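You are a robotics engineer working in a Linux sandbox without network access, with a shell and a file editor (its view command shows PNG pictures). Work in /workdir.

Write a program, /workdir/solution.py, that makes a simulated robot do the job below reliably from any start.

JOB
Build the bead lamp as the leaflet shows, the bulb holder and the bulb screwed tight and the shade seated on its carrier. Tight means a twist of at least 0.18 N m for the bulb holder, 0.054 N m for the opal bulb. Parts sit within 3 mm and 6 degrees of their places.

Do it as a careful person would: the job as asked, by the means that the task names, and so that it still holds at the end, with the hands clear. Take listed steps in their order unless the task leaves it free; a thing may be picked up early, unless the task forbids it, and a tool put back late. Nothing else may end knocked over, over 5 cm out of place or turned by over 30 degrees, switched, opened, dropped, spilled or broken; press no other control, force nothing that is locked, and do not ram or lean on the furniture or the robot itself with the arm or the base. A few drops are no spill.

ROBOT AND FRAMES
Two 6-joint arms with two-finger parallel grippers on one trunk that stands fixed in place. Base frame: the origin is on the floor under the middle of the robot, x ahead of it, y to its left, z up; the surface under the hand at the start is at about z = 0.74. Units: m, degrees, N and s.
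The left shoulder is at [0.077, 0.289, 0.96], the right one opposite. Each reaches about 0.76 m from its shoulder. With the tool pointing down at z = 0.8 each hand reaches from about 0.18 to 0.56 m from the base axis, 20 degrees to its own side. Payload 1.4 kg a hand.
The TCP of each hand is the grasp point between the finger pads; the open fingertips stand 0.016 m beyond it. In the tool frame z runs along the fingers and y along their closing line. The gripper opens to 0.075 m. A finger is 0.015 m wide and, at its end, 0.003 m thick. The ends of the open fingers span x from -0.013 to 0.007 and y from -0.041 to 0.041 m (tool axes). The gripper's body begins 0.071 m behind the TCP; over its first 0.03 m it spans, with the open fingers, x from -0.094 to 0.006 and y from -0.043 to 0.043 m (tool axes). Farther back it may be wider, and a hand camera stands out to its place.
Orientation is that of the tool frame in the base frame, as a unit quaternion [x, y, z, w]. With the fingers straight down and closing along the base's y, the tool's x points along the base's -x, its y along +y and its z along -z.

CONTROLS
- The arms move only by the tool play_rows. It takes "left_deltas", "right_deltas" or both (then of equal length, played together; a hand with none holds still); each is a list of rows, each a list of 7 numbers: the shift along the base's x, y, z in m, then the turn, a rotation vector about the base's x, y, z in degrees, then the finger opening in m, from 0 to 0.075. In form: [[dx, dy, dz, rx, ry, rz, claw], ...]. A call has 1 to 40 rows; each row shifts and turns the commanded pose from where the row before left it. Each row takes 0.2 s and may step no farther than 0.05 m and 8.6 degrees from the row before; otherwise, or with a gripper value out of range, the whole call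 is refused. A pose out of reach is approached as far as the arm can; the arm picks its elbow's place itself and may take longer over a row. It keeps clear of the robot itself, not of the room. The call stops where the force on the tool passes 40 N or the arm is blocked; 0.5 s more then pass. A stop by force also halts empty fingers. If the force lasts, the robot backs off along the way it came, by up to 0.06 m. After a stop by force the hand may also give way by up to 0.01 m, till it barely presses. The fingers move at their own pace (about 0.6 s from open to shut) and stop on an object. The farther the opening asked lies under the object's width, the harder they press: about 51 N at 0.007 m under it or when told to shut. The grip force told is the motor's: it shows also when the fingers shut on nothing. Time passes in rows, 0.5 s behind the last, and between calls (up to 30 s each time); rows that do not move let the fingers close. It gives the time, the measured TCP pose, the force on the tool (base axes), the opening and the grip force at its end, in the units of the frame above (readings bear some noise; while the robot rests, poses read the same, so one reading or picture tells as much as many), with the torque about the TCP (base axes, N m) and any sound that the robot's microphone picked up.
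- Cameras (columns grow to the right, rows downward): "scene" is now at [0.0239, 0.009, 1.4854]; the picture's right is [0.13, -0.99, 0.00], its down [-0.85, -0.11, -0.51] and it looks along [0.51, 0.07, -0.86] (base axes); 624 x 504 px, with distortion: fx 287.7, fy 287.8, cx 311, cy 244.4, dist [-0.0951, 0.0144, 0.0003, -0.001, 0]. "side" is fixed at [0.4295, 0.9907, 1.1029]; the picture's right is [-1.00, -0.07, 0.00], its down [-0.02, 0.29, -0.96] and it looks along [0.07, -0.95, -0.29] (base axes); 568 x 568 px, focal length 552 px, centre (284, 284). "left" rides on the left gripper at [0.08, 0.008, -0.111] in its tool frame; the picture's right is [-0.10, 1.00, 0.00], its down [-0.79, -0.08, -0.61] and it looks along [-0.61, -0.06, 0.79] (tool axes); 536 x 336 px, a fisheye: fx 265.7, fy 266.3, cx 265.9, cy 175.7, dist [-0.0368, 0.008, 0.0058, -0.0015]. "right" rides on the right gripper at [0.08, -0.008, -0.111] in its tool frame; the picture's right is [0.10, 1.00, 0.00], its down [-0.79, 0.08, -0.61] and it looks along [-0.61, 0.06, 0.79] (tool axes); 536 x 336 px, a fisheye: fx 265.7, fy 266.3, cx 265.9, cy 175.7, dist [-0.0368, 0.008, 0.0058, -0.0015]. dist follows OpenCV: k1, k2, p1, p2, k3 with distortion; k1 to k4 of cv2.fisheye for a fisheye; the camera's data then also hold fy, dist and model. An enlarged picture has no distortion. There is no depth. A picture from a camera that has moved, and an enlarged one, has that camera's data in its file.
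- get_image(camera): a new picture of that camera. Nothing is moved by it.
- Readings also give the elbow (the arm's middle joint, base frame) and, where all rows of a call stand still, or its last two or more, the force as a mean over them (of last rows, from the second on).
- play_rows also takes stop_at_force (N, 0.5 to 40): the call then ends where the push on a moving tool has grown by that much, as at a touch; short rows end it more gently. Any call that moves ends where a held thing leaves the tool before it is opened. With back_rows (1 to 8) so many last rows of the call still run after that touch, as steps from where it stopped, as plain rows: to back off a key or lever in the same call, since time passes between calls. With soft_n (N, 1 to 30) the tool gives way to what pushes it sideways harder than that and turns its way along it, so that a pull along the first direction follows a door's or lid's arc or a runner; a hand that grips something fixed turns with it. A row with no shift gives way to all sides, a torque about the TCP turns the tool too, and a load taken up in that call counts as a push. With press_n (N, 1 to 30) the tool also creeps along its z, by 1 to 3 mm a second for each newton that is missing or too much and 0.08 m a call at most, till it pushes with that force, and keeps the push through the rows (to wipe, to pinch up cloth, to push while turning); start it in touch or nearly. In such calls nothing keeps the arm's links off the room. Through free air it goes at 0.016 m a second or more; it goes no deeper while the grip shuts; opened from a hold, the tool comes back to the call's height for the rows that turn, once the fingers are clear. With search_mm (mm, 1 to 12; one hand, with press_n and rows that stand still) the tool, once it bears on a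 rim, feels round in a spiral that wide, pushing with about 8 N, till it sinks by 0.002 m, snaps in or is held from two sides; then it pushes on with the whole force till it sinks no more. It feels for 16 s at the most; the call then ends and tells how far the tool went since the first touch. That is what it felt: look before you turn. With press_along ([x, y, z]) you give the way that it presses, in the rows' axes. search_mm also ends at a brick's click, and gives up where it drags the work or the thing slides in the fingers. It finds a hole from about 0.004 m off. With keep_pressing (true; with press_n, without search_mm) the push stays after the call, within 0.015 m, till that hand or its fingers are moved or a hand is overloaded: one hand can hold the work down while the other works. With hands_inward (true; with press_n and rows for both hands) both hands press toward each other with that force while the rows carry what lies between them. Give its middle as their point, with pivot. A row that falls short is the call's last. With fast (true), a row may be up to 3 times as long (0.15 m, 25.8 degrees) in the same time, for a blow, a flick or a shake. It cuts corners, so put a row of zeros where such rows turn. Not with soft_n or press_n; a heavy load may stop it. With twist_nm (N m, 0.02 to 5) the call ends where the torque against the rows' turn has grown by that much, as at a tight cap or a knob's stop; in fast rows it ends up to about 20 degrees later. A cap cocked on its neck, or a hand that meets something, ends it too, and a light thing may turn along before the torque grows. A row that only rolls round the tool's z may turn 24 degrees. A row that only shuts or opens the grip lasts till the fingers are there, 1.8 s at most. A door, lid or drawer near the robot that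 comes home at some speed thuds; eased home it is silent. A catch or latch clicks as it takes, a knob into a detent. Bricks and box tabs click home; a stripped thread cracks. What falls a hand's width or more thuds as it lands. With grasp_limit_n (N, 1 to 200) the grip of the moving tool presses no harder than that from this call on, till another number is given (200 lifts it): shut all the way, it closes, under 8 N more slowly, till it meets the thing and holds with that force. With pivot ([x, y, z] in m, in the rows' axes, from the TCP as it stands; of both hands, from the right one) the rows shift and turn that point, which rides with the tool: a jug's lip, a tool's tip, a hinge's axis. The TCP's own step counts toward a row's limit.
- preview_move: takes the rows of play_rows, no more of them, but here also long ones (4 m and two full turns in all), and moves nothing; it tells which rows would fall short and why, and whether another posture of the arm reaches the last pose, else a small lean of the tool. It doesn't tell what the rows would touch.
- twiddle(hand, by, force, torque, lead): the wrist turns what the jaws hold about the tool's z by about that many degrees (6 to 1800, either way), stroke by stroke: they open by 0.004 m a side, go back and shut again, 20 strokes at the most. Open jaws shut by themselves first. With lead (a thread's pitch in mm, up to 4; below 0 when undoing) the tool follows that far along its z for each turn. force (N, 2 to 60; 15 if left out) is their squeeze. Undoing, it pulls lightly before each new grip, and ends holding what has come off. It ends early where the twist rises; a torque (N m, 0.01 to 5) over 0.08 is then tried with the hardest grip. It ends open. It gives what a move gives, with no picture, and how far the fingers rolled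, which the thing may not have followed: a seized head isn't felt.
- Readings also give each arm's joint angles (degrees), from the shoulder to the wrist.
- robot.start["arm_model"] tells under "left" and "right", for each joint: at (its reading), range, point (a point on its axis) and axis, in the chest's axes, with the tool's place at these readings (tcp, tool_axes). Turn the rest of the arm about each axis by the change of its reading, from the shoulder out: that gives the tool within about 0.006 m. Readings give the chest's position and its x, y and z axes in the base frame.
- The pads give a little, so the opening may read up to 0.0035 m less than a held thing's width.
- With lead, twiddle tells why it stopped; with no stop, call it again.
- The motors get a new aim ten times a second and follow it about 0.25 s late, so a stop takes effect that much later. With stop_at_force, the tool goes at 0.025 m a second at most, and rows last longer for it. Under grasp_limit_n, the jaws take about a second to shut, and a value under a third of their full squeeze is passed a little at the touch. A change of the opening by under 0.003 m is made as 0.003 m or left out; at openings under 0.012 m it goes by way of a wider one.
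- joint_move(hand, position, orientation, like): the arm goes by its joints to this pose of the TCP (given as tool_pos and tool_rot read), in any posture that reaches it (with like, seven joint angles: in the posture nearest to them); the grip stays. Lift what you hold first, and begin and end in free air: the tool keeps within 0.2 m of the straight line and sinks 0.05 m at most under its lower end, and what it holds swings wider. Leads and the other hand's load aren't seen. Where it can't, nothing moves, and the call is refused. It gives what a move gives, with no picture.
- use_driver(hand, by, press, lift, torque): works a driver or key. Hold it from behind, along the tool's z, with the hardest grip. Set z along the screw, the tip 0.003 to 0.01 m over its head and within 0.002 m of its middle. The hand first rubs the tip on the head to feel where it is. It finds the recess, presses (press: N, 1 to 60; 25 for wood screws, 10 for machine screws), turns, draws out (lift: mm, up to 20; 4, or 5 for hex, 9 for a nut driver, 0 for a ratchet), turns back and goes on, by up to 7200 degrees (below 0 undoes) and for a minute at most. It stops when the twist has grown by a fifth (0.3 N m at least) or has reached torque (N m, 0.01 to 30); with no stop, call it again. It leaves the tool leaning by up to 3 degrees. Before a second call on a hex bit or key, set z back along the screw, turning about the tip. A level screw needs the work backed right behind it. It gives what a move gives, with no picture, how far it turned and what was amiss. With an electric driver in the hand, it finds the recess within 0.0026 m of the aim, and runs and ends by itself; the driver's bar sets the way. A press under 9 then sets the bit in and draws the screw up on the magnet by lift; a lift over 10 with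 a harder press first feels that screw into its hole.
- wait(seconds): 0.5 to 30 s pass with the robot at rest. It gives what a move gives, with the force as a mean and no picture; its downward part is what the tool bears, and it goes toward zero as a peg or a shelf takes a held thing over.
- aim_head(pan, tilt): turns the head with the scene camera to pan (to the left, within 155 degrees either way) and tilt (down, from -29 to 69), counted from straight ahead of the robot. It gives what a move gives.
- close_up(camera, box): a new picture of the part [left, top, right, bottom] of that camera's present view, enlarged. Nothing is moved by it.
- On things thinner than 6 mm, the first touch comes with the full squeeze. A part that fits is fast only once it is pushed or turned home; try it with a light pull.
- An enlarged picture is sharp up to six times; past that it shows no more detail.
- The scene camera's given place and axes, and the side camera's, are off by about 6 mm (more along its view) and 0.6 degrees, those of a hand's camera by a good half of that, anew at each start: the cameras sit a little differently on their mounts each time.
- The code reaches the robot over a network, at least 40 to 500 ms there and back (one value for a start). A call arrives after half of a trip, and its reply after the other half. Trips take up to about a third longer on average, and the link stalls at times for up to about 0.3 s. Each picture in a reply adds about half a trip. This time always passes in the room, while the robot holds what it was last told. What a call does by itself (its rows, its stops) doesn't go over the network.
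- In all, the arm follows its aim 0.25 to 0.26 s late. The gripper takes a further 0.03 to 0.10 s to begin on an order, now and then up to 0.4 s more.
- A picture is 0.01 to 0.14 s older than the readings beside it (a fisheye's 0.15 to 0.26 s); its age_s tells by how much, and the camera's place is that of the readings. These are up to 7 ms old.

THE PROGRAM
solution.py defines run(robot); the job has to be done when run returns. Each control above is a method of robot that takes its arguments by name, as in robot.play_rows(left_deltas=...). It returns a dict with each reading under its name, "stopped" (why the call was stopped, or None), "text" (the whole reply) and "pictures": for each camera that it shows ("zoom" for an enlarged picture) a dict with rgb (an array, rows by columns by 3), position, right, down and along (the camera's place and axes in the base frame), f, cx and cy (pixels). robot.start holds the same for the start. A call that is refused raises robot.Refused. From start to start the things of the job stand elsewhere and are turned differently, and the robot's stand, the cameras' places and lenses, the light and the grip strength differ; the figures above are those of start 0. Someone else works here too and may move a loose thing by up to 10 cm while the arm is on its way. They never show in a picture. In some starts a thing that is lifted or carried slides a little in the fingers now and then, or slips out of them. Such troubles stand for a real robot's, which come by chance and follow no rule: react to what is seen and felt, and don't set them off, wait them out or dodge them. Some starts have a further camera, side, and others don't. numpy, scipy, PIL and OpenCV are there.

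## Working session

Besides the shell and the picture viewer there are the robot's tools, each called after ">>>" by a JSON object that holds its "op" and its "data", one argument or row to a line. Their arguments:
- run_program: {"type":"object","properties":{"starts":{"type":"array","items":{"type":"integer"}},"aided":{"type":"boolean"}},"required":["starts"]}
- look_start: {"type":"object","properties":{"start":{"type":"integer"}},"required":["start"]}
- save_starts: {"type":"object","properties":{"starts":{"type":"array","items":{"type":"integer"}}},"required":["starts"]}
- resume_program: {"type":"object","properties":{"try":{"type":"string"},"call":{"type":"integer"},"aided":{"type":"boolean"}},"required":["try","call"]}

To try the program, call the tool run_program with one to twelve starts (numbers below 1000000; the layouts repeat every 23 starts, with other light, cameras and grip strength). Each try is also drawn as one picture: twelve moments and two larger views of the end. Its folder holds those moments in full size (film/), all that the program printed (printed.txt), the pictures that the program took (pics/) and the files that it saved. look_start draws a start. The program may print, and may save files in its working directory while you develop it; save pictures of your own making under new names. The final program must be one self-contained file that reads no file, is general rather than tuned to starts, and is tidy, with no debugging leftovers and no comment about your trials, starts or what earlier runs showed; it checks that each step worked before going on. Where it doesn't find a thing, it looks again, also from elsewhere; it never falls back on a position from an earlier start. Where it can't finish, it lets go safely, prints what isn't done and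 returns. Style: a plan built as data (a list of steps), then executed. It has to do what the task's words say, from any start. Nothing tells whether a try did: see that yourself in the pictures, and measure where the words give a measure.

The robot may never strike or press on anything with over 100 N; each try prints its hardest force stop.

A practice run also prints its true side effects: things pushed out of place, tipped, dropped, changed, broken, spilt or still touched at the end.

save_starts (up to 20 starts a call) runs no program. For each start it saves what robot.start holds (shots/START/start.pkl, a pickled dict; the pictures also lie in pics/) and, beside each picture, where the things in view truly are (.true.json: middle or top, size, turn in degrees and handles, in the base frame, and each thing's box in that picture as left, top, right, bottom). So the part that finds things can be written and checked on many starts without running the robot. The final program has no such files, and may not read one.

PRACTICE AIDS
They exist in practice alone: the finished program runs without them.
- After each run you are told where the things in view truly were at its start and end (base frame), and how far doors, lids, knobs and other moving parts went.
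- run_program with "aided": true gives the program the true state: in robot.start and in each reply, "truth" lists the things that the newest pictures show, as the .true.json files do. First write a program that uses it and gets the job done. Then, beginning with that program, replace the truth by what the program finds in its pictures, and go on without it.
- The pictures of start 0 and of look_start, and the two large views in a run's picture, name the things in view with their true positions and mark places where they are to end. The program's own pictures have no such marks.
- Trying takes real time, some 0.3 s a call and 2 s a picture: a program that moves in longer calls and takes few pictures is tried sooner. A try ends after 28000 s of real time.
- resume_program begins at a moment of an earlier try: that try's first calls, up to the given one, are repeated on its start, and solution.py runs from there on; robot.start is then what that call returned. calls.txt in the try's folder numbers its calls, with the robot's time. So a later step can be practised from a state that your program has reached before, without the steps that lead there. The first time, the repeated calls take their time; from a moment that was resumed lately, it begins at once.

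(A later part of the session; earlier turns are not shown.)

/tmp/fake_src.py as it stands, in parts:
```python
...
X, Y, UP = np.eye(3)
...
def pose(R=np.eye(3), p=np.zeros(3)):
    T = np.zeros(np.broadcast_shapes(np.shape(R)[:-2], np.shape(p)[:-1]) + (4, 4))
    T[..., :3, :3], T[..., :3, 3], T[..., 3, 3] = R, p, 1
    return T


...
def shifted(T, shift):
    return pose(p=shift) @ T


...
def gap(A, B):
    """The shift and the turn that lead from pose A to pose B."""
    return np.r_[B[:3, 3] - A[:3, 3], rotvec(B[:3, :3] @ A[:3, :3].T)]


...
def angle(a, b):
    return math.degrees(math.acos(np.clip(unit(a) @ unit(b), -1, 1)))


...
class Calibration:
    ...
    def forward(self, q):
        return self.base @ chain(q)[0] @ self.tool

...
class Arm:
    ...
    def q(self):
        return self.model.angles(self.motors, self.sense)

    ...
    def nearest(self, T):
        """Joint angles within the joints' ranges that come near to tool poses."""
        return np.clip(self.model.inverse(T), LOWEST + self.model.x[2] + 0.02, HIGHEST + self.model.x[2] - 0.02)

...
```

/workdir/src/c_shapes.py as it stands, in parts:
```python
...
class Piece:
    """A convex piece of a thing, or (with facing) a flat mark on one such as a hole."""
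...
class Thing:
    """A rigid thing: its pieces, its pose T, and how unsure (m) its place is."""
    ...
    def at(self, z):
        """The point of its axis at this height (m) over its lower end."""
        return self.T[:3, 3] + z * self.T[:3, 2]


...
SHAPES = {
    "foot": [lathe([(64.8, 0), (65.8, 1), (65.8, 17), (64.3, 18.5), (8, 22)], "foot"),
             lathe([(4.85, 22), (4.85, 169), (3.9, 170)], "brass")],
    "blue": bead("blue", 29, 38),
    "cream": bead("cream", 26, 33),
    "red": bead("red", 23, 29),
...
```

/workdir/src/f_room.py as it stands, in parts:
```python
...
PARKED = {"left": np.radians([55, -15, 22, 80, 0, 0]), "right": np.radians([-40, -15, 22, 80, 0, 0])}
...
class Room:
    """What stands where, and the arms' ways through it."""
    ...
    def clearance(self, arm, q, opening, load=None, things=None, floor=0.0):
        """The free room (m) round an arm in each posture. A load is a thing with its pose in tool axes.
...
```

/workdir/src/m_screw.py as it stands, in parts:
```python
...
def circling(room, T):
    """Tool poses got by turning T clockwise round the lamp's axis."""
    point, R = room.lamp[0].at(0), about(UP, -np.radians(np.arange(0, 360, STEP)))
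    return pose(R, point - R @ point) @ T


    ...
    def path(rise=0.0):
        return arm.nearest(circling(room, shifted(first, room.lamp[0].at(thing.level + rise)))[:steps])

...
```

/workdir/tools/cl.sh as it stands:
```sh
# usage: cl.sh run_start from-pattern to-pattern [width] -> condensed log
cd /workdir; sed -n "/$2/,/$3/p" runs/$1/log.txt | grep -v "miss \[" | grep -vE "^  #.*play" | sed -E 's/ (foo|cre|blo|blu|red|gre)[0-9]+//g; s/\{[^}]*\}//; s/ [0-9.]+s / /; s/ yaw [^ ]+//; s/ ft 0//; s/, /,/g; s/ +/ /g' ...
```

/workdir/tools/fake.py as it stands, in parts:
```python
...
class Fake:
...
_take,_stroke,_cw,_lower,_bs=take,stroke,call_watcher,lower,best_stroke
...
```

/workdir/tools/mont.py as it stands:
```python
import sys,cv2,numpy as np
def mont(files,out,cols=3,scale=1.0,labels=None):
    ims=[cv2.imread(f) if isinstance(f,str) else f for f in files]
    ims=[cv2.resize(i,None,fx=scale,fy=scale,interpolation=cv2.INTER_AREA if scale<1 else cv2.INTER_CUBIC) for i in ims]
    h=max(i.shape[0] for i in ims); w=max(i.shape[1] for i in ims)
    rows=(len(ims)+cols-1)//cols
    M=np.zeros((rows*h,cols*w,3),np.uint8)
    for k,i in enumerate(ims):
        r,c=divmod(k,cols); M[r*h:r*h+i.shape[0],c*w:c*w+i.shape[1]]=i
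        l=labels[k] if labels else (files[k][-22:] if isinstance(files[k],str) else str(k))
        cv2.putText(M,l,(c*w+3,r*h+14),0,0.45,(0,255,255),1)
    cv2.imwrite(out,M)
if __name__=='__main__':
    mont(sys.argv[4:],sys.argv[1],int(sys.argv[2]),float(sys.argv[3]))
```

View /workdir/runs/025_start5/film.png

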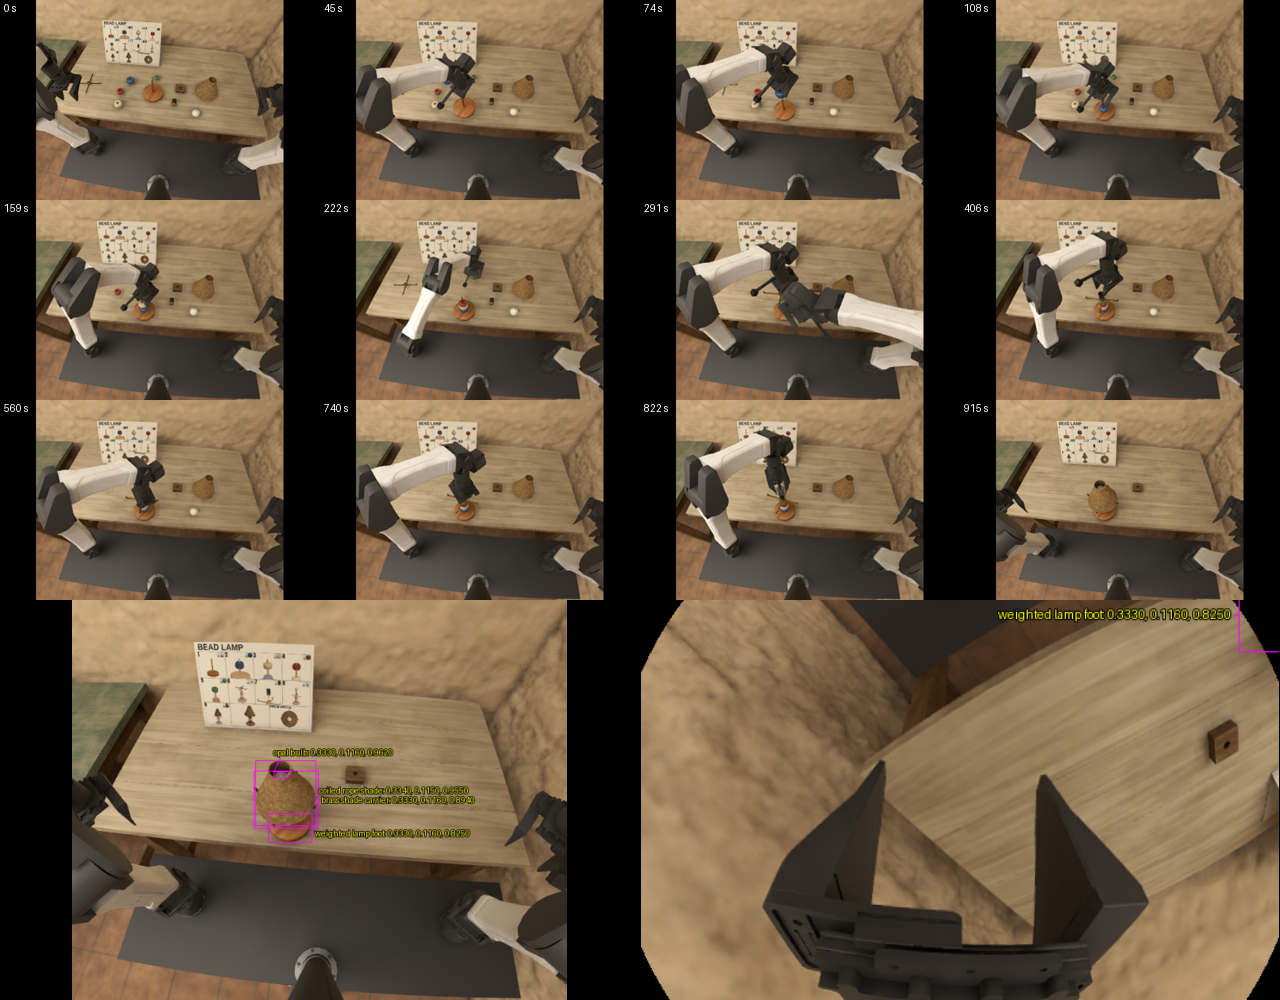

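```bash
cd /workdir; sh tools/cl.sh 025_start0 "SAVED blue" "STEP blue" 150 | head -24;  sh tools/cl.sh 025_start0 "SAVED holder" "STROKE" 400 | sed -E 's/^(look[0-9]+).* (hol[0-9]+).*\|/\1 \2/' | cut -c1-120
```

```text
SAVED blue 48
>> take left blue 
look11 l [0.4,-1.6,-0.5,-0.1,0.1,-0.1] sha97 hol94 car71 | foo off [0.0,0.0] lev 0.0 tilt 0.0 ERR [0.0,0.0,0.0] tilt 0
look12 l [-0.0,-0.1,-0.2,-0.0,0.0,0.0] sha95 hol87 car61 | foo off [0.0,0.0] lev 0.0 tilt 0.0 ERR [0.0,0.0,0.0] tilt 0
look13 l [-0.2,0.2,-1.0,0.1,0.1,-0.0] sha92 hol87 car75 grip [-1.3,0.1,-5.9,1.1,-9.4,-0.4] 
TROUBLE t=94 the blue lies badly in the fingers @ thread>hover>fetch>onward
>> recover 
>> free_hand right
>> free_hand left
>> put_down left 
look14 l [-0.0,-0.1,0.0,-0.1,0.1,0.0] sha97 car69 hol84 grip [1.2,0.2,5.4,-1.1,10.3,0.2] 
look15 l [-0.2,0.1,-0.0,-0.0,0.0,0.1] sha95 hol100 car71 | foo off [0.0,0.0] lev 0.1 tilt 0.0 ERR [0.0,0.0,0.0] tilt 0
SURVEY 2 front 0.254 1.0s
>> take left blue 
look16 l [-0.3,-0.2,-0.0,-0.1,0.1,0.0] sha97 hol89 car84 | foo off [0.0,0.0] lev 0.0 tilt 0.0 ERR [0.0,0.0,0.0] tilt 0
look17 l [-0.2,0.1,0.1,0.0,-0.0,-0.1] sha97 hol88 car75 | foo off [0.0,0.0] lev 0.0 tilt 0.0 ERR [0.0,0.0,0.0] tilt 0
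look18 l [-0.2,0.1,-0.1,-0.0,0.0,-0.0] sha95 hol92 car73 grip [-0.6,0.1,-5.5,1.0,-9.1,-0.3] 
TROUBLE t=131 the blue lies badly in the fingers @ thread>hover>fetch>onward
>> recover 
>> free_hand right
>> free_hand left
>> put_down left 
look19 l [-0.3,-0.2,0.1,0.0,-0.0,-0.1] sha92 car76 hol78 grip [1.1,0.3,5.4,-1.4,10.0,0.2] 
look20 l [0.2,0.1,0.1,-0.0,-0.0,0.1] sha95 hol94 car81 | foo off [0.0,0.0] lev 0.0 tilt 0.0 ERR [0.0,0.0,0.0] tilt 0
SAVED holder 350
>> take left holder 
look69 hol82 car off [-0.0,-0.0] lev 146.0 tilt 0.1 ERR [-1.0,0.0,-0.0] tilt 0
look70 hol81 car off [-0.0,0.0] lev 146.0 tilt 0.0 ERR [-1.0,0.0,-0.0] tilt 0
look71 l [0.5,-0.2,0.2,0.1,-0.1,0.1] hol70 grip [0.4,0.3,-0.6,0.1,-4.0,0.5] 
>> call_watcher left 
look72 hol65 hol off [-2.8,4.2] lev 195.5 tilt 5.1 ERR [-0.7,-0.3,0.4] tilt 5
look73 hol65 hol off [1.1,-0.1] lev 182.0 tilt 0.3 ERR [-1.0,-0.0,-0.1] tilt 0
>> enter 
>> align 
look74 hol62 hol off [0.7,-0.2] lev 174.5 tilt 2.7 ERR [0.2,0.7,0.3] tilt 1
look75 hol54 hol off [-0.3,0.8] lev 175.8 tilt 0.0 ERR [-0.3,0.9,0.6] tilt 3
look76 hol60 hol off [0.6,-0.3] lev 173.8 tilt 0.6 ERR [-0.3,0.9,0.5] tilt 4
look77 hol59 hol off [-0.3,-0.8] lev 174.1 tilt 0.1 ERR [-0.3,0.2,-0.2] tilt 4
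look78 hol58 hol off [0.1,-2.1] lev 168.9 tilt 0.8 ERR [-0.1,1.0,-0.4] tilt 4
look79 hol57 hol off [0.1,-2.3] lev 169.1 tilt 1.1 ERR [0.9,1.1,-0.2] tilt 4
look80 hol60 hol off [-0.2,-0.4] lev 179.3 tilt 0.5 ERR [0.7,0.8,0.0] tilt 4
>> align 
look81 hol61 hol off [0.1,-0.0] lev 174.4 tilt 0.4 ERR [1.1,0.8,0.1] tilt 4
look82 hol56 hol off [3.2,-4.5] lev 170.7 tilt 1.0 ERR [1.0,0.8,0.4] tilt 4
look83 hol57 hol off [4.5,-5.9] lev 170.6 tilt 1.7 ERR [1.2,0.6,0.3] tilt 4
look84 hol62 hol off [5.1,-6.6] lev 183.5 tilt 1.3 ERR [0.9,0.9,0.2] tilt 4
>> align 
look85 hol59 hol off [1.4,0.2] lev 175.5 tilt 0.7 ERR [1.1,1.1,0.1] tilt 5
look86 hol53 hol off [1.2,-2.3] lev 170.1 tilt 1.2 ERR [1.0,1.1,-0.2] tilt 4
look87 hol56 hol off [1.1,-2.5] lev 170.1 tilt 1.9 ERR [0.7,1.1,-0.2] tilt 4
look88 hol62 hol off [-0.3,-0.4] lev 178.5 tilt 1.0 ERR [0.5,0.9,0.2] tilt 4
>> align 
look89 hol59 hol off [-0.9,-0.5] lev 174.5 tilt 0.7 ERR [1.2,0.7,0.2] tilt 3
look90 hol56 hol off [0.5,-1.7] lev 169.1 tilt 0.5 ERR [0.4,0.4,-0.3] tilt 4
look91 hol55 hol off [0.4,-2.1] lev 169.3 tilt 1.1 ERR [1.1,1.2,-0.0] tilt 4
look92 hol58 hol off [-0.8,-2.1] lev 179.3 tilt 0.4 ERR [1.1,0.0,-0.0] tilt 4
>> align 
look93 hol55 hol off [-0.5,1.2] lev 174.1 tilt 0.1 ERR [0.6,0.2,-0.2] tilt 5
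look94 hol52 hol off [0.7,-1.3] lev 169.3 tilt 1.4 ERR [0.6,0.2,0.1] tilt 5
look95 hol54 hol off [0.4,-1.6] lev 168.9 tilt 1.2 ERR [1.2,-0.2,0.7] tilt 5
look96 hol61 hol off [0.7,1.4] lev 179.3 tilt 0.4 ERR [0.6,0.3,0.2] tilt 5
>> align 
look97 hol58 hol off [0.8,-1.2] lev 174.0 tilt 0.3 ERR [0.7,-0.1,0.7] tilt 4
look98 hol56 hol off [-0.0,-1.4] lev 173.0 tilt 0.1 ERR [1.0,0.6,-0.2] tilt 4
look99 hol53 hol off [0.3,-2.1] lev 168.8 tilt 0.2 ERR [0.3,0.0,-0.3] tilt 4
look100 hol54 hol off [0.1,-2.2] lev 169.1 tilt 2.3 ERR [0.5,0.1,-0.2] tilt 5
look101 hol57 hol off [-2.7,-2.0] lev 177.7 tilt 1.7 ERR [0.8,0.6,0.5] tilt 5
TROUBLE t=653 the holder won't go onto the lamp @ screw>thread>enter
>> recover 
>> free_hand right
>> free_hand left
>> put_down left 
look102 l [0.0,0.1,0.0,0.0,0.0,0.0] hol70 bul43 grip [0.8,0.8,-0.8,-1.0,-2.3,3.7] 
look103 hol84 car off [0.0,-0.0] lev 146.0 tilt 0.0 ERR [0.0,-0.0,-0.0] tilt 0
SURVEY 4 front 0.254 0.9s
>> take left holder 
look104 hol87 car off [-0.0,0.0] lev 146.0 tilt 0.0 ERR [-0.0,0.0,-0.0] tilt 0
look105 hol86 car off [0.0,-0.0] lev 146.0 tilt 0.0 ERR [0.0,-0.0,-0.0] tilt 0
look106 l [0.3,0.3,-0.0,0.1,-0.1,0.1] hol82 bul55 grip [1.2,0.2,-0.2,-0.2,-3.8,-0.1] 
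>> call_watcher left 
look107 hol57 hol off [-1.3,1.9] lev 195.4 tilt 4.6 ERR [0.1,0.1,0.2] tilt 4
look108 hol60 hol off [-0.5,1.3] lev 181.0 tilt 0.7 ERR [0.7,0.4,-0.2] tilt 3
>> enter 
>> align 
look109 hol54 hol off [0.2,0.1] lev 175.3 tilt 0.9 ERR [0.1,0.5,0.1] tilt 3
look110 hol50 hol off [-0.5,-0.8] lev 166.3 tilt 2.8 ERR [1.1,0.1,-0.1] tilt 0
>> seen_on_lamp holder
look111 hol64 hol off [0.0,-0.2] lev 166.5 tilt 1.0 ERR [-0.2,0.1,0.3] tilt 0
look112 hol58 hol off [-0.2,0.0] lev 167.7 tilt 2.5 ERR [-0.5,0.9,1.5] tilt 0
look113 hol73 hol off [-0.1,0.0] lev 167.7 tilt 1.1 ERR [-0.5,0.2,1.5] tilt 0
look114 hol68 hol off [0.2,-0.0] lev 167.5 tilt 0.7 ERR [0.4,0.1,1.4] tilt 0
STROKE holder 39 False [0.13,0.08,0.04,0.03]
```

```bash
cd /workdir; cat tools/replay.py | head -60; cat tools/fake.py | head -80
```

```text
import sys;sys.path.insert(0,'/workdir/tools')
from common import *
from h_scene import *
class F: pass
def fake_room(s,layout=False):
    f=F();f.start=startof(s%23) if os.path.exists('/workdir/shots/%d/start.pkl'%(s%23)) else startof(0);room=Room(f)
    for a in room.arms: a.motors=PARKED[a.side]
    if layout:
        Ts,room.front,fx=pickle.load(open('/workdir/shots/layout%d.pkl'%(s%23),'rb'))
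        room.things={n:Thing(n,SHAPES[n],T) for n,T in Ts.items()};room.fixtures+=[Thing('leaflet',[Piece(p,None)],T) for p,T in fx]
    return room
class Replay:
    def __init__(s,d,k=0):
        fs=sorted(glob.glob(d+'/pics/*.png'));i=[j for j,f in enumerate(fs) if f.endswith('_scene.png')][1+k];s.fs=fs[i:]
    def get_image(s,camera): return dict(pictures={camera:loadpic(s.fs.pop(0))})
    def close_up(s,camera,box): return dict(pictures={'zoom':loadpic(s.fs.pop(0))})
def mosaic(d,k=0): return scene_view(Replay(d,k))
"""Kinematic dry run of the whole plan on stored layouts."""
import sys,os,time,pickle,traceback;sys.path.insert(0,'/workdir/tools')
os.environ['OMP_NUM_THREADS']='1';os.environ['OPENBLAS_NUM_THREADS']='1'
import glob,re
import numpy as np
src='\n'.join(re.sub(r'^from [a-z]_\w+ import \*\n','',open(f).read(),flags=re.M) for f in sorted(glob.glob('/workdir/src/[a-z]_*.py')))
open('/tmp/fake_src.py','w').write(src);exec(compile(src,'/tmp/fake_src.py','exec'))
FRICTION*=1e-3;STIFFNESS*=1e6
out=[]
class Fake:
    Refused=KeyError
    def __init__(s):
        s.start=pickle.load(open('/workdir/shots/0/start.pkl','rb'));s.t=0;s.calls=0;s.width=0.03;s.open={'left':.075,'right':.075};s.turned=0;s.worst=1
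    def play_rows(s,grasp_limit_n=None,**k):
        (key,rows),=k.items();side=key[:-7];arm=[a for a in s.room.arms if a.side==side][0];T=arm.reading.copy()
        for r in rows: T=pose(rot(np.radians(r[3:6]))@T[:3,:3],T[:3,3]+r[:3])
        s.t+=0.2*len(rows)+0.8;s.calls+=1
        s.open[side]=rows[-1][6] or s.width
        m=0.07
        if s.screwing is not None and rows[-1][6]==0 and arm.held is None:
            th=s.screwing;th.T=shifted(th.T,UP*THREADS[th.name][2]*sum(r[5] for r in rows)/360)
            if th.level<LEVELS[th.name][2]: th.T[2,3]=TABLE+LEVELS[th.name][2];m=0.5
        return {'stopped':None,side+'_tool_rot':Rotation.from_matrix(T[:3,:3]).as_quat(),side+'_tool_pos':T[:3,3],side+'_opening':s.open[side],side+'_moment':[0,0,m]}
    screwing=None
def look(room,arms,*a,**k):
    room.square_up();room.robot.t+=0.7*len(arms);room.robot.pics+=len(arms)
    for a in arms: a.carry()
    return {t:1.0 for t in room.things.values()}
def survey(room):
    for a in room.arms:
        if a.held is None: room.park(a)
_take,_stroke,_cw,_lower,_bs=take,stroke,call_watcher,lower,best_stroke
def take(room,arm,thing,P,G):
    room.robot.width=GRIPS[thing.name][2];room.robot.screwing=None
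    out.append('%s%s%d'%(thing.name[:3],arm.side[0].upper(),angle((P@G)[:3,2],-UP)));return _take(room,arm,thing,P,G)
def best_stroke(room,thing):
    r=_bs(room,thing);room.robot.screwing=thing;room.robot.width=GRIPS[thing.name][2];out.append('[%s%d/%d]'%(r[0].side[0].upper(),r[2]*STEP,angle(r[1][:3,2],-UP)));return r
def call_watcher(room,arm,*a):
    r=_cw(room,arm,*a);out[-1]+='>%d'%angle(arm.T[:3,2],-UP)+('' if len(r)>1 else '!');return r
def lower(room,arm):
    _lower(room,arm);out[-1]+='_%d'%(1000*(arm.held.level-LEVELS[arm.held.name][2]))
_rake=rake
def rake(room,t,sh):
    out.append('RAKE');_rake(room,t,sh);room.things[t.name]=t;out.append(str(t.centre[:2].round(2)))
def make(s):
    f=Fake();f.pics=0;room=f.room=Room(f)
    for a in room.arms: a.model.x*=0;a.motors=a.command=PARKED[a.side];a.reading=a.origin@chain(a.motors)[0]
    Ts,room.front,fx=pickle.load(open('/workdir/shots/layout%d.pkl'%s,'rb'))
    room.things={n:Thing(n,SHAPES[n],T) for n,T in Ts.items()};room.fixtures+=[Thing('leaflet',[Piece(p,None)],T) for p,T in fx]
    return room
if __name__=='__main__':
  for s in map(int,sys.argv[1:]):
    t0=time.time();out.clear();room=make(s);f=room.robot
    for words,action,name in PLAN:
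        try:
            action(room,within_reach(room,name))
            if name=='foot': out.append(str(room.lamp[0].T[:2,3].round(2)))
        except Trouble as e:
            out.append('TROUBLE(%s: %s)'%(name,e))
            if os.environ.get('TB'): traceback.print_exc()
            break
    else: withdraw(room)
    print(s,' '.join(out),'| %ds %dc %dp cpu%d'%(f.t,f.calls,f.pics,time.time()-t0),flush=True)
```

```bash
cd /workdir; rm -f view/a.png; python3 tools/mont.py view/a.png 2 0.7 runs/025_start0/look013.jpg runs/025_start0/look014.jpg runs/025_start0/look071.jpg runs/025_start0/look077.jpg runs/025_start0/look078.jpg runs/025_start0/look110.jpg; grep -E "^look(7[2-8]|110) " runs/025_start0/log.txt | sed -E 's/ (foo|cre|blo|blu|red|gre|sha)[0-9]+//g' | cut -c1-170
```

```text
look72 l [-0.0, -0.3, -0.8, 0.0, 0.2, 0.1] r [-0.2, 0.1, 0.2, -0.1, 0.0, 0.1] car87 bul80 hol65 grip [-1.1, -0.1, 0.7, 0.0, 4.0, -0.4]  1.2s | hol off [-2.8, 4.2] lev 195
look73 l [0.3, -0.3, 0.5, -0.1, 0.0, 0.0] r [-0.1, 0.1, -0.1, -0.0, 0.0, 0.0] hol65 car86 bul77 grip [0.1, 0.0, -0.1, -0.0, -0.2, -0.0]  1.3s | hol off [1.1, -0.1] lev 18
look74 l [0.2, -0.2, 0.3, -0.0, 0.1, 0.1] r [0.1, 0.2, -0.2, -0.0, 0.0, 0.0] hol62 car86 bul90 grip [0.2, -0.5, 0.4, 0.5, -1.1, -2.9]  2.3s | hol off [0.7, -0.2] lev 174.
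look75 l [0.2, 0.1, 0.4, 0.0, 0.0, -0.0] r [-0.0, -0.0, -0.2, -0.0, 0.0, 0.0] hol54 car87 bul83 grip [-0.1, 0.1, -0.2, -0.0, 0.2, 0.0]  2.5s | hol off [-0.3, 0.8] lev 175
look76 l [0.6, 0.3, 0.2, 0.1, -0.1, 0.2] r [0.1, 0.1, -0.1, -0.0, 0.0, -0.0] hol60 car86 bul86 grip [0.1, -0.2, 0.2, 0.5, -0.5, -0.7]  2.1s | hol off [0.6, -0.3] lev 173.
look77 l [-0.1, -0.2, 0.0, -0.0, 0.1, -0.1] r [0.0, 0.0, -0.1, -0.0, 0.0, 0.0] hol59 car86 bul84 grip [-0.1, -0.0, 0.1, 0.0, 0.2, -0.0]  1.7s | hol off [-0.3, -0.8] lev 1
look78 l [0.5, 0.2, 0.5, -0.0, -0.0, 0.1] r [0.1, 0.1, -0.1, -0.0, 0.0, 0.0] hol58 car84 bul90 grip [0.2, 0.0, -0.0, 0.0, -0.0, 0.1]  2.0s | hol off [0.1, -2.1] lev 168.9
look110 l [0.5, 0.3, 0.2, -0.1, 0.1, 0.1] r [-0.1, -0.0, -0.1, -0.0, 0.0, 0.0] hol50 car84 bul87 grip [-0.2, -0.8, 0.4, 0.5, -0.2, -1.4]  2.1s | hol off [-0.5, -0.8] lev 
```

View /workdir/view/a.png

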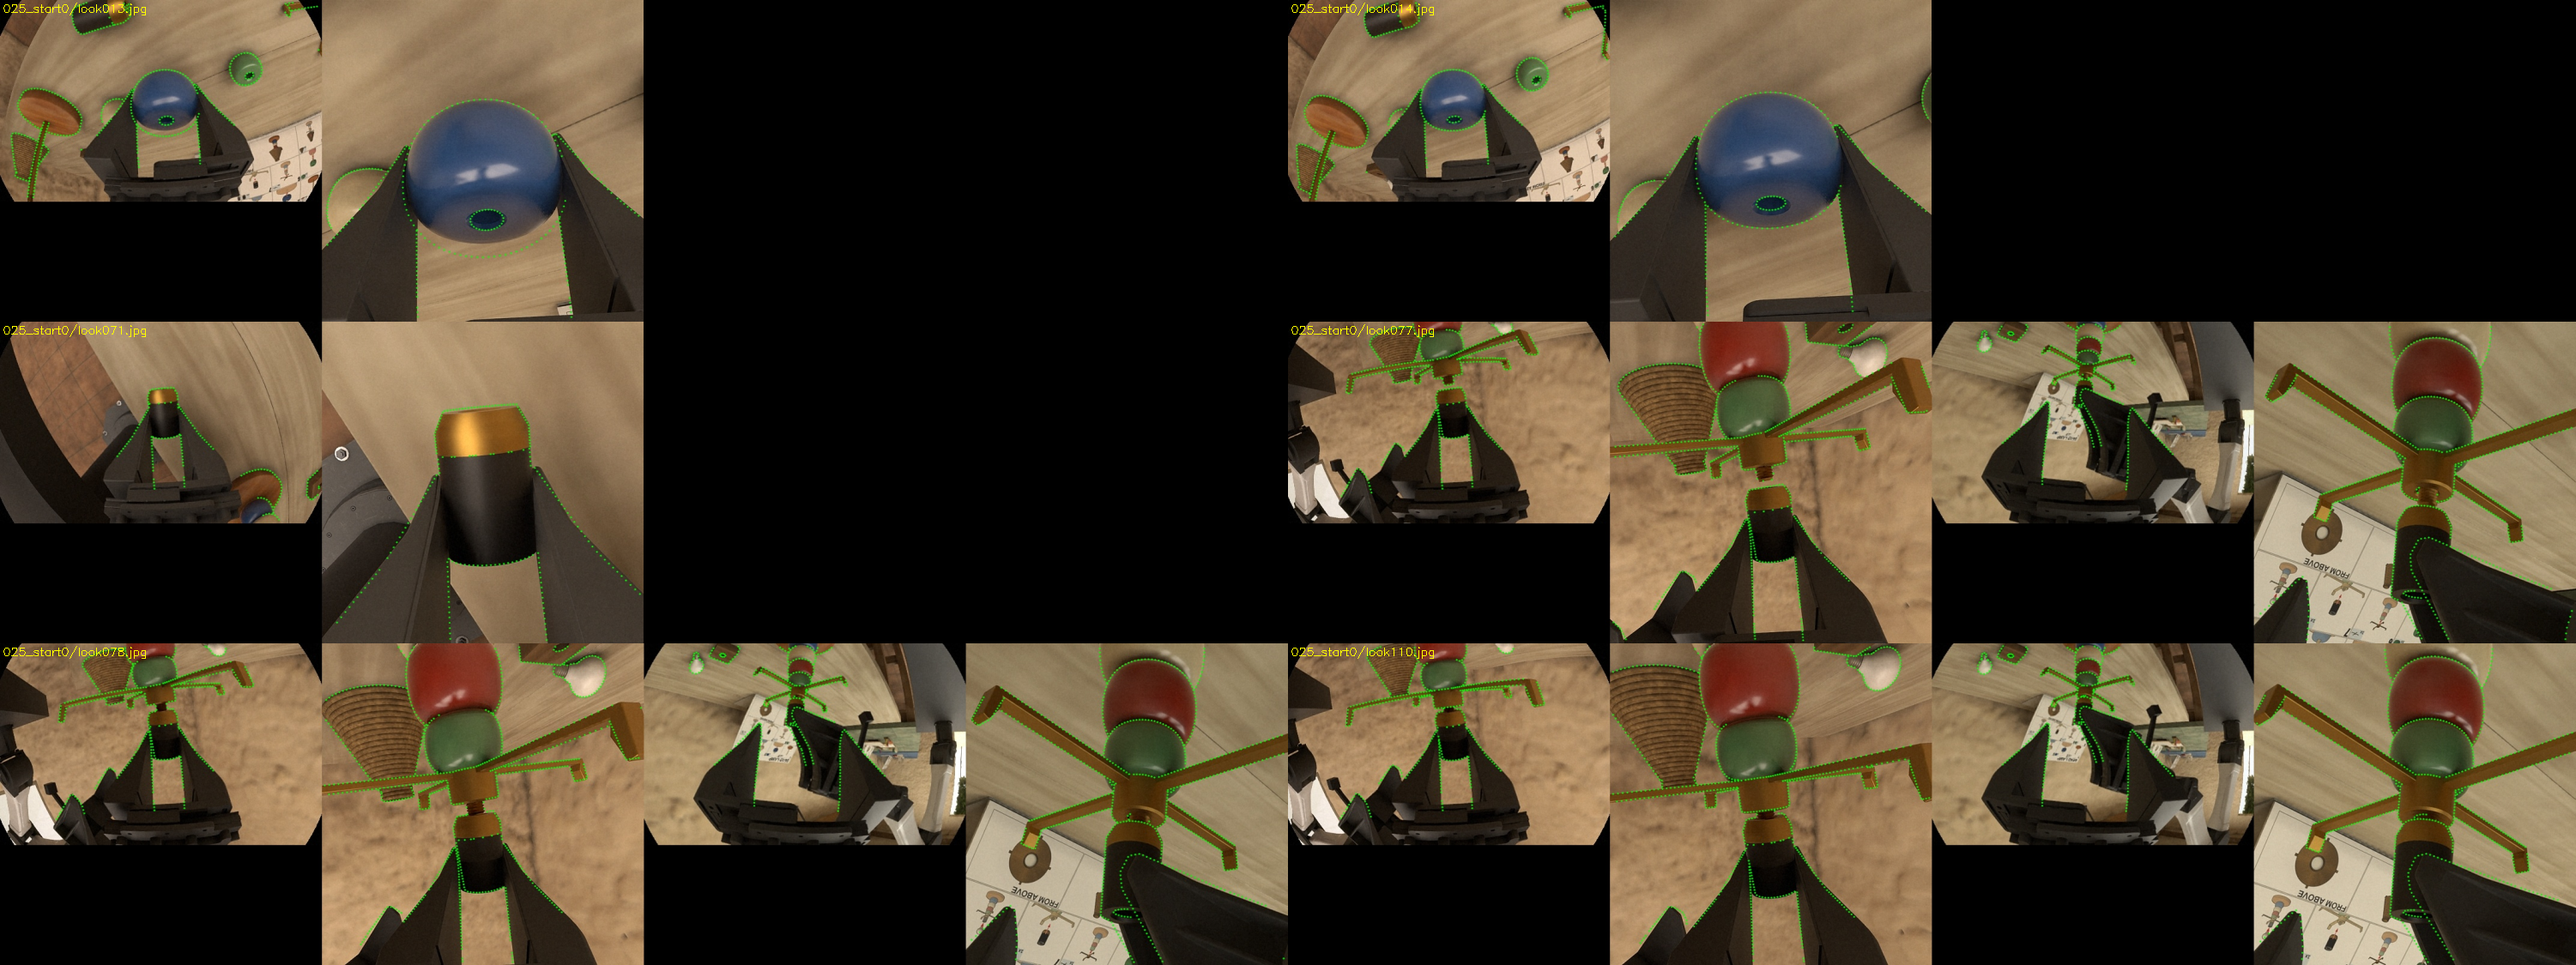

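```bash
cd /workdir; rm -f view/a.png; python3 - <<'E'
import cv2,numpy as np
a=cv2.imread('runs/025_start0/look077.jpg');b=cv2.imread('runs/025_start0/look073.jpg')
def c(a): 
    x=np.hstack([a[220:520,660:960],a[236:536,1730:2030]]);x=(255*(x/255.)**0.6).astype(np.uint8);return cv2.resize(x,None,fx=2,fy=2,interpolation=cv2.INTER_CUBIC)
cv2.imwrite('view/a.png',np.vstack([c(b),c(a)]))
E
cat src/b_view.py
```

```text
from a_geom import *


# Log RGB to tones: brightness, red over green, green over blue.
TONES = np.array([[1 / 3, 2, 0], [1 / 3, -2, 2], [1 / 3, 0, -2]], np.float32)
EDGE = 0.025
# The range of each colour's tones, counted from the table's, just inside its outline.
COLOURS = {
    "brass": ((-1.1, 0.3, 0.7), (0.1, 0.8, 1.7)),
    "foot": ((-1.1, 0.42, 0.35), (0.0, 0.75, 0.85)),
    "blue": ((-1.0, -1.0, -1.4), (0.0, -0.22, -0.5)),
    "cream": ((-0.4, -0.08, -0.05), (0.6, 0.12, 0.22)),
    "red": ((-1.1, 0.5, -0.15), (-0.1, 1.6, 0.22)),
    "green": ((-1.0, -0.95, 0.05), (0.1, -0.28, 0.45)),
    "rope": ((-1.0, 0.18, 0.28), (-0.1, 0.42, 0.6)),
    "walnut": ((-1.3, 0.2, 0.15), (-0.35, 0.48, 0.45)),
    "black": ((-1.7, -0.08, -0.2), (-0.7, 0.15, 0.12)),
    "opal": ((-0.4, -0.15, -0.32), (0.7, 0.05, 0.03)),
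    "glass": ((-1.5, -0.15, -0.32), (0.7, 0.14, 0.16)),
    "steel": ((-0.9, -0.1, -0.15), (0.1, 0.15, 0.15)),
    "hole": ((-2.5, -1.5, -1.5), (-0.4, 2.0, 1.5)),
    "robot": ((-2.0, -0.3, -0.55), (-0.6, 0.08, 0.0)),
}
# How far (m) gloss or a rough surface can move the edge that shows from the true outline.
BLUR = {"blue": 0.0016, "red": 0.001, "green": 0.0008, "rope": 0.0006}


def likeness(tones, colour):
    """How well tones suit a colour, from 0 to 1."""
    low, high = np.float32(COLOURS[colour])
    excess = np.maximum(np.maximum(low - tones, tones - high), 0) / np.float32([0.25, 0.12, 0.16])
    return np.exp(-0.5 * (excess ** 2).sum(-1))


class View:
    """A picture together with its camera. T maps camera axes to the world."""

    def __init__(self, picture, name="scene"):
        self.name = name
        self.rgb = np.ascontiguousarray(picture["rgb"], np.uint8)
        self.height, self.width = self.rgb.shape[:2]
        R = np.array([picture["right"], picture["down"], picture["along"]], float).T
        self.T = pose(Rotation.from_matrix(R).as_matrix(), picture["position"])
        self.f = float(picture["f"])
        self.focal = np.array([self.f, picture.get("fy", self.f)], float)
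        self.centre = np.array([picture["cx"], picture["cy"]], float) - 0.5
        self.model = picture.get("model") if "dist" in picture else None
        self.dist = np.array(picture.get("dist", []), float)
        self.image = cv2.GaussianBlur(self.rgb.astype(np.float32), (0, 0), 0.6) + 12
        self.table, self.maps = np.zeros(3, np.float32), {}

    def tones(self, colours):
        """Colours of this picture as tones, counted from the table's."""
        return np.log(colours) @ TONES - self.table

    def pixels(self, Pc):
        """Pixels of points given in the camera's axes."""
        xy = Pc[..., :2] / np.maximum(Pc[..., 2:], 1e-3)
        if self.model == "fisheye":
            r = np.maximum(np.linalg.norm(Pc[..., :2], axis=-1, keepdims=True), 1e-9)
            t = np.minimum(np.arctan2(r, Pc[..., 2:]), 1.5)
            xy = Pc[..., :2] / r * t * np.polyval(np.r_[self.dist[::-1], 1.0], t * t)
        elif self.model:
            k1, k2, p1, p2, k3 = self.dist
            x, y = xy[..., 0], xy[..., 1]
            r2 = np.minimum(x * x + y * y, 4.0)
            s = 1 + r2 * (k1 + r2 * (k2 + r2 * k3))
            xy = np.stack([x * s + 2 * p1 * x * y + p2 * (r2 + 2 * x * x),
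                           y * s + 2 * p2 * x * y + p1 * (r2 + 2 * y * y)], -1)
        return xy * self.focal + self.centre

    def project(self, P):
        return self.pixels(apply(inv(self.T), P))

    def inside(self, uv, margin=0.0):
        return ((uv[..., 0] >= margin) & (uv[..., 0] <= self.width - 1 - margin)
                & (uv[..., 1] >= margin) & (uv[..., 1] <= self.height - 1 - margin))

    def cut(self, points, margin):
        """The part of this view that shows the points."""
        uv, size = self.project(points), np.array([self.width, self.height])
        low = np.clip(uv.min(0) - margin, 0, size - 16).astype(int)
        high = np.clip(uv.max(0) + margin, low + 16, size).astype(int)
        part = copy.copy(self)
        part.image = self.image[low[1]:high[1], low[0]:high[0]]
        part.centre, (part.width, part.height), part.maps = self.centre - low, high - low, {}
        return part

    def map(self, shrink, kind):
        """The shrunk picture's "tones", their slopes "x" and "y", or their likeness to a colour."""
        if (shrink, kind) not in self.maps:
            if kind == "tones":
                small = cv2.resize(self.image, None, fx=1 / shrink, fy=1 / shrink, interpolation=cv2.INTER_AREA)
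                result = self.tones(cv2.GaussianBlur(small, (0, 0), 0.9))
            elif kind in ("x", "y"):
                result = cv2.Sobel(self.map(shrink, "tones"), -1, int(kind == "x"), int(kind == "y"), scale=0.125)
            else:
                result = likeness(self.map(shrink, "tones"), kind).astype(np.float32)
            self.maps[shrink, kind] = result
        return self.maps[shrink, kind]
```

View /workdir/view/a.png

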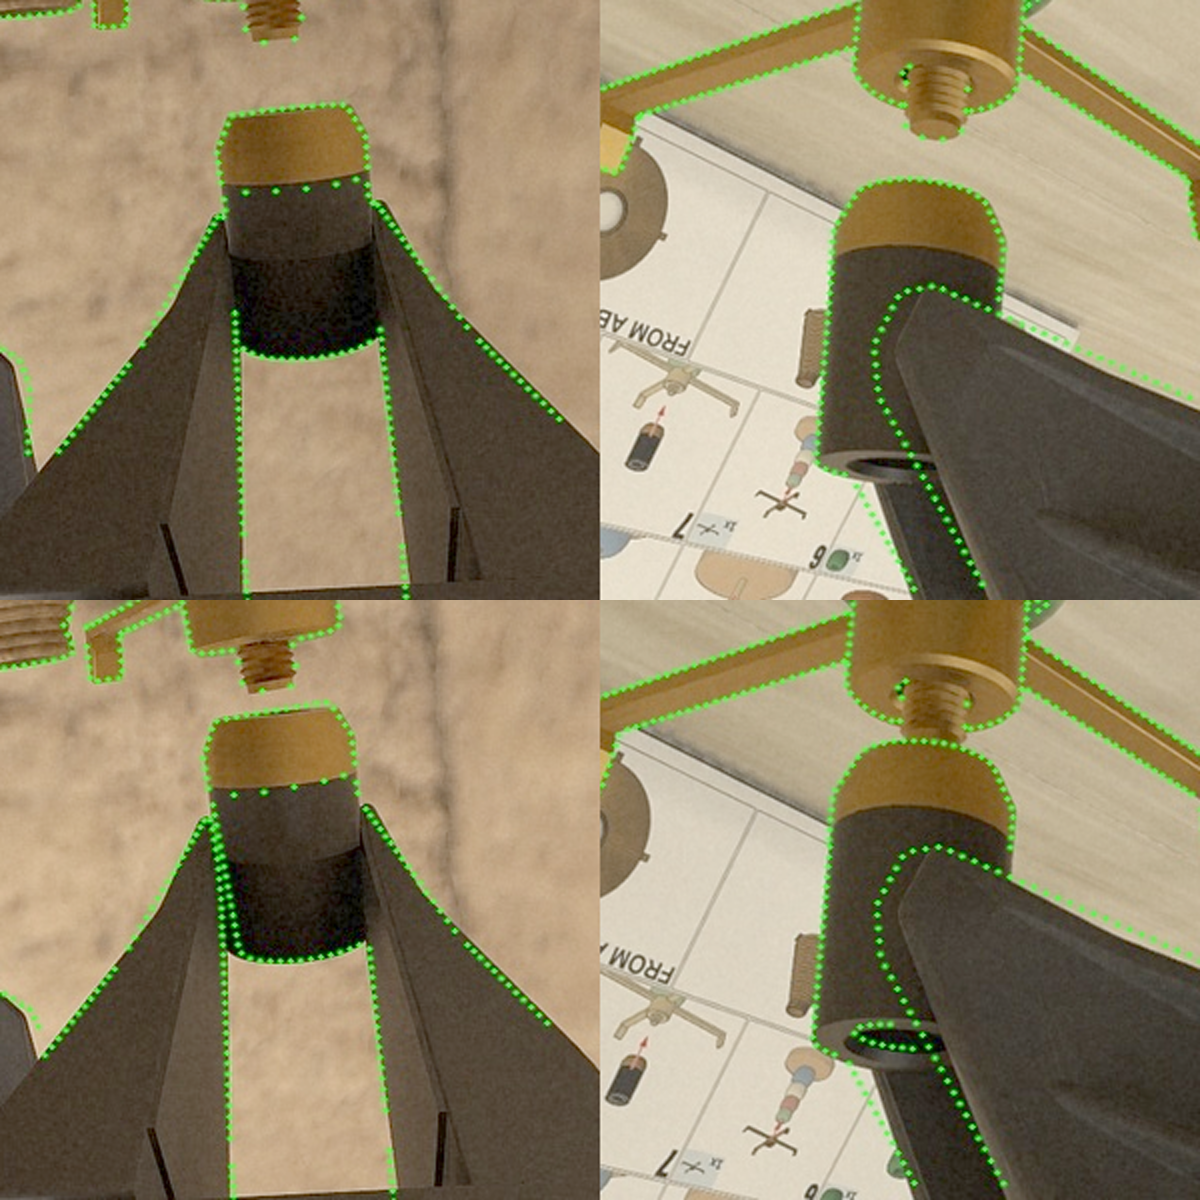

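```bash
cd /workdir; ls runs/025_start0/pics | sed -n '1,3p;40,46p'; df -h . | tail -1; du -sh runs; cat >> tools/fake.py <<'E'
def load(run,name):
    d=pickle.load(open('/workdir/runs/%s/%s.pkl'%(run,name),'rb'));f=Fake();f.pics=0
    f.start=pickle.load(open('/workdir/runs/%s/foot.pkl'%run,'rb'))['start'];room=f.room=Room(f)
    room.things={n:Thing(n,SHAPES[n],T) for n,T in d['things'].items()};room.lamp=[room.things[n] for n in d['lamp']];room.front=d['front'];room.head=d['head']
    room.fixtures+=[Thing('leaflet',[Piece(p,None)],T) for p,T in d['fixtures']]
    for a,s in zip(room.arms,d['arms']):
        a.model.x,a.model.P=s.pop('x'),s.pop('P');h=s.pop('held');a.__dict__.update(s);a.held=room.things[h] if h else None
        a.command=a.motors.copy();a.bias*=0
    return room
E
cat > /tmp/t1.py <<'E'
import sys;sys.path.insert(0,'/workdir/tools')
from fake import *
import fake
np.set_printoptions(precision=3,suppress=True,linewidth=160)
for run in ('025_start8','025_start0'):
    room=load(run,'bulb');b=room.things['bulb'];b.T=pose(p=room.lamp[0].at(0.195));room.lamp.append(b)
    for a in room.arms: a.motors=PARKED[a.side]
    arm,first,steps=fake._bs(room,b)
    for rise in (0,0.03):
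        T=circling(room,shifted(first,room.lamp[0].at(b.level+rise)))[:steps];q=arm.nearest(T)
        print(run,arm.side,steps,angle(first[:3,2],-UP),rise,np.degrees(q[-1]),gap(arm.model.forward(q[-1]),T[-1]),room.clearance(arm,q,arm.opening)[::6],room.clearance(arm,q[-1:],arm.opening))
E
python3 /tmp/t1.py
```

```text
000_left.json
000_left.png
000_right.json
044_left.png
050_left.json
050_left.png
053_left.json
053_left.png
059_left.json
059_left.png
/dev/vda        252G  3.1G   79G   4% /
1.6G	runs
025_start8 left 24 17.999999999999986 0 [-40.279  33.676 -30.077  81.674 -17.959  72.819] [ 0. -0.  0. -0. -0. -0.] [0.004 0.004 0.004 0.004] [0.004]
025_start8 left 24 17.999999999999986 0.03 [-40.226  36.309 -41.387  83.72  -17.963  72.874] [-0.022  0.018 -0.003  0.075  0.089  0.002] [-0.003  0.009  0.009  0.009] [-0.005]
025_start0 right 26 8.999999999999984 0 [ 34.074  23.967 -16.197  80.539  -8.361  75.948] [ 0.  0.  0. -0.  0.  0.] [0.003 0.003 0.004 0.004 0.004] [0.004]
025_start0 right 26 8.999999999999984 0.03 [ 34.014  25.385 -25.164  82.266  -8.359  75.887] [-0.021 -0.014 -0.001 -0.057  0.084 -0.001] [-0.006  0.007  0.008  0.007 -0.006] [-0.008]
```

```bash
cd /workdir; sh tools/cl.sh 025_start9 "SAVED red" "call_watcher" 130 | cut -c1-110;  sh tools/cl.sh 025_start9 "SAVED holder" "call_watcher" 130| cut -c1-110; cat src/a_geom.py | sed -n 1,88p
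```

```text
SAVED red 105
>> take right red 
look22 r [4.8,-0.7,-3.1,0.0,0.9,-0.1] car22 | cre off [-0.3,0.2] lev 60.1 tilt 0.1 ERR [-0.4,-0.8,0.6] tilt 0
look23 r [0.2,-0.0,0.4,-0.0,0.3,-0.1] car15 | cre off [-0.4,0.1] lev 59.7 tilt 0.1 ERR [-0.4,-0.9,0.3] tilt 0
look24 r [0.0,0.3,-0.1,0.1,0.1,0.1] car61 grip [2.3,-0.4,-6.0,-0.4,-5.6,0.3] 
>> call_watcher right 
SAVED holder 254
>> take right holder 
look50 r [2.2,1.0,0.4,0.1,-0.4,0.1] hol66 bul81 | car off [-0.0,-0.0] lev 146.0 tilt 0.0 ERR [-0.0,-0.0,-0.0] 
look51 r [0.7,0.5,-0.2,0.1,-0.1,-0.0] hol70 | car off [0.0,-0.0] lev 146.0 tilt 0.0 ERR [0.0,-0.0,-0.0] tilt 0
look52 r [-0.0,-0.0,0.3,-0.0,0.0,-0.0] hol72 grip [0.4,-0.4,-2.0,-0.1,1.3,-0.3] 
TROUBLE t=498 the holder lies badly in the fingers @ screw>thread>hover>fetch>onward
>> recover 
>> free_hand right
>> put_down right 
look53 r [-0.2,0.2,-0.0,0.0,0.0,0.0] hol75 grip [0.1,-0.0,-0.1,-0.1,0.1,-0.1] 
look54 r [0.4,0.0,-0.1,-0.1,-0.1,0.0] hol61 | car off [0.0,-0.0] lev 146.0 tilt 0.0 ERR [0.0,-0.0,-0.0] tilt 0
>> free_hand left
SURVEY 2 front 0.252 0.9s
>> take right holder 
look55 r [0.4,-0.2,0.0,-0.0,-0.1,0.1] hol69 bul70 | car off [-0.0,-0.0] lev 146.0 tilt 0.0 ERR [-0.0,-0.0,-0.0
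look56 r [0.5,0.3,-0.1,0.1,-0.0,-0.1] hol67 | car off [-0.0,0.0] lev 146.0 tilt 0.0 ERR [-0.0,0.0,-0.0] tilt 0
look57 r [-0.1,0.5,0.2,0.0,-0.0,0.0] hol69 grip [1.3,-1.8,-2.8,-0.7,2.3,-2.8] 
>> put_down right 
look58 r [3.5,-2.3,-0.0,-0.2,-0.2,-0.2] hol73 sha89 grip [0.0,-0.0,-0.2,-0.2,0.2,-0.2] 
look59 r [1.0,-0.4,-1.6,0.0,0.2,-0.1] hol65 sha83 | car off [0.0,0.0] lev 146.0 tilt 0.0 ERR [0.0,0.0,-0.0] ti
>> take right holder 
look60 r [1.4,-0.7,-1.9,-0.2,-0.4,0.0] hol75 sha94 | car off [0.0,0.0] lev 146.0 tilt 0.0 ERR [0.0,0.0,-0.0] t
look61 r [0.3,-0.2,-0.4,-0.1,-0.2,0.0] hol78 sha100 | car off [0.0,0.0] lev 146.0 tilt 0.0 ERR [0.0,0.0,-0.0] 
look62 r [0.1,-0.0,-0.1,-0.1,-0.1,0.0] hol77 sha100 grip [0.7,-0.3,-0.4,0.1,-3.1,-0.1] 
>> call_watcher right 
import copy
import itertools
import math
from functools import cache, cached_property
import numpy as np
import cv2
from scipy import ndimage
from scipy.spatial import ConvexHull
from scipy.spatial.transform import Rotation

X, Y, UP = np.eye(3)
TABLE = 0.74


def unit(v):
    v = np.asarray(v, float)
    return v / np.maximum(np.linalg.norm(v, axis=-1, keepdims=True), 1e-12)


def rot(v):
    """Rotation matrices of rotation vectors (radians)."""
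    v = np.asarray(v, float)
    return Rotation.from_rotvec(v.reshape(-1, 3)).as_matrix().reshape(v.shape + (3,))


def about(axis, angles):
    return rot(np.multiply.outer(angles, axis))


def rotvec(R):
    return Rotation.from_matrix(R.reshape(-1, 3, 3)).as_rotvec().reshape(R.shape[:-1])


def pose(R=np.eye(3), p=np.zeros(3)):
    T = np.zeros(np.broadcast_shapes(np.shape(R)[:-2], np.shape(p)[:-1]) + (4, 4))
    T[..., :3, :3], T[..., :3, 3], T[..., 3, 3] = R, p, 1
    return T


def inv(T):
    R = np.swapaxes(T[..., :3, :3], -1, -2)
    return pose(R, -(R @ T[..., :3, 3:])[..., 0])


def apply(T, points):
    if T.ndim == 2:
        return np.asarray(points) @ T[:3, :3].T + T[:3, 3]
    return np.asarray(points) @ np.swapaxes(T[..., :3, :3], -1, -2) + T[..., None, :3, 3]


def shifted(T, shift):
    return pose(p=shift) @ T


def backed(T, by):
    return T @ pose(p=-by * UP)


def turned(T, R, point):
    """T turned by R about a point."""
    return pose(R, point - R @ point) @ T


def gap(A, B):
    """The shift and the turn that lead from pose A to pose B."""
    return np.r_[B[:3, 3] - A[:3, 3], rotvec(B[:3, :3] @ A[:3, :3].T)]


def line(A, B, count):
    """Poses on the straight way from A to B."""
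    way = np.outer(np.linspace(0, 1, count), gap(A, B))
    return pose(rot(way[:, 3:]) @ A[:3, :3], A[:3, 3] + way[:, :3])


def angle(a, b):
    return math.degrees(math.acos(np.clip(unit(a) @ unit(b), -1, 1)))


def turn_onto(a, b):
    """The least rotation that takes direction a to b."""
    axis = np.cross(a, b)
    if np.linalg.norm(axis) < 1e-9:
        axis = np.cross(a, [0.6, 0.8, 0.0])
    return rot(unit(axis) * math.radians(angle(a, b)))


class Trouble(Exception):
    """A step did not go as planned."""
```

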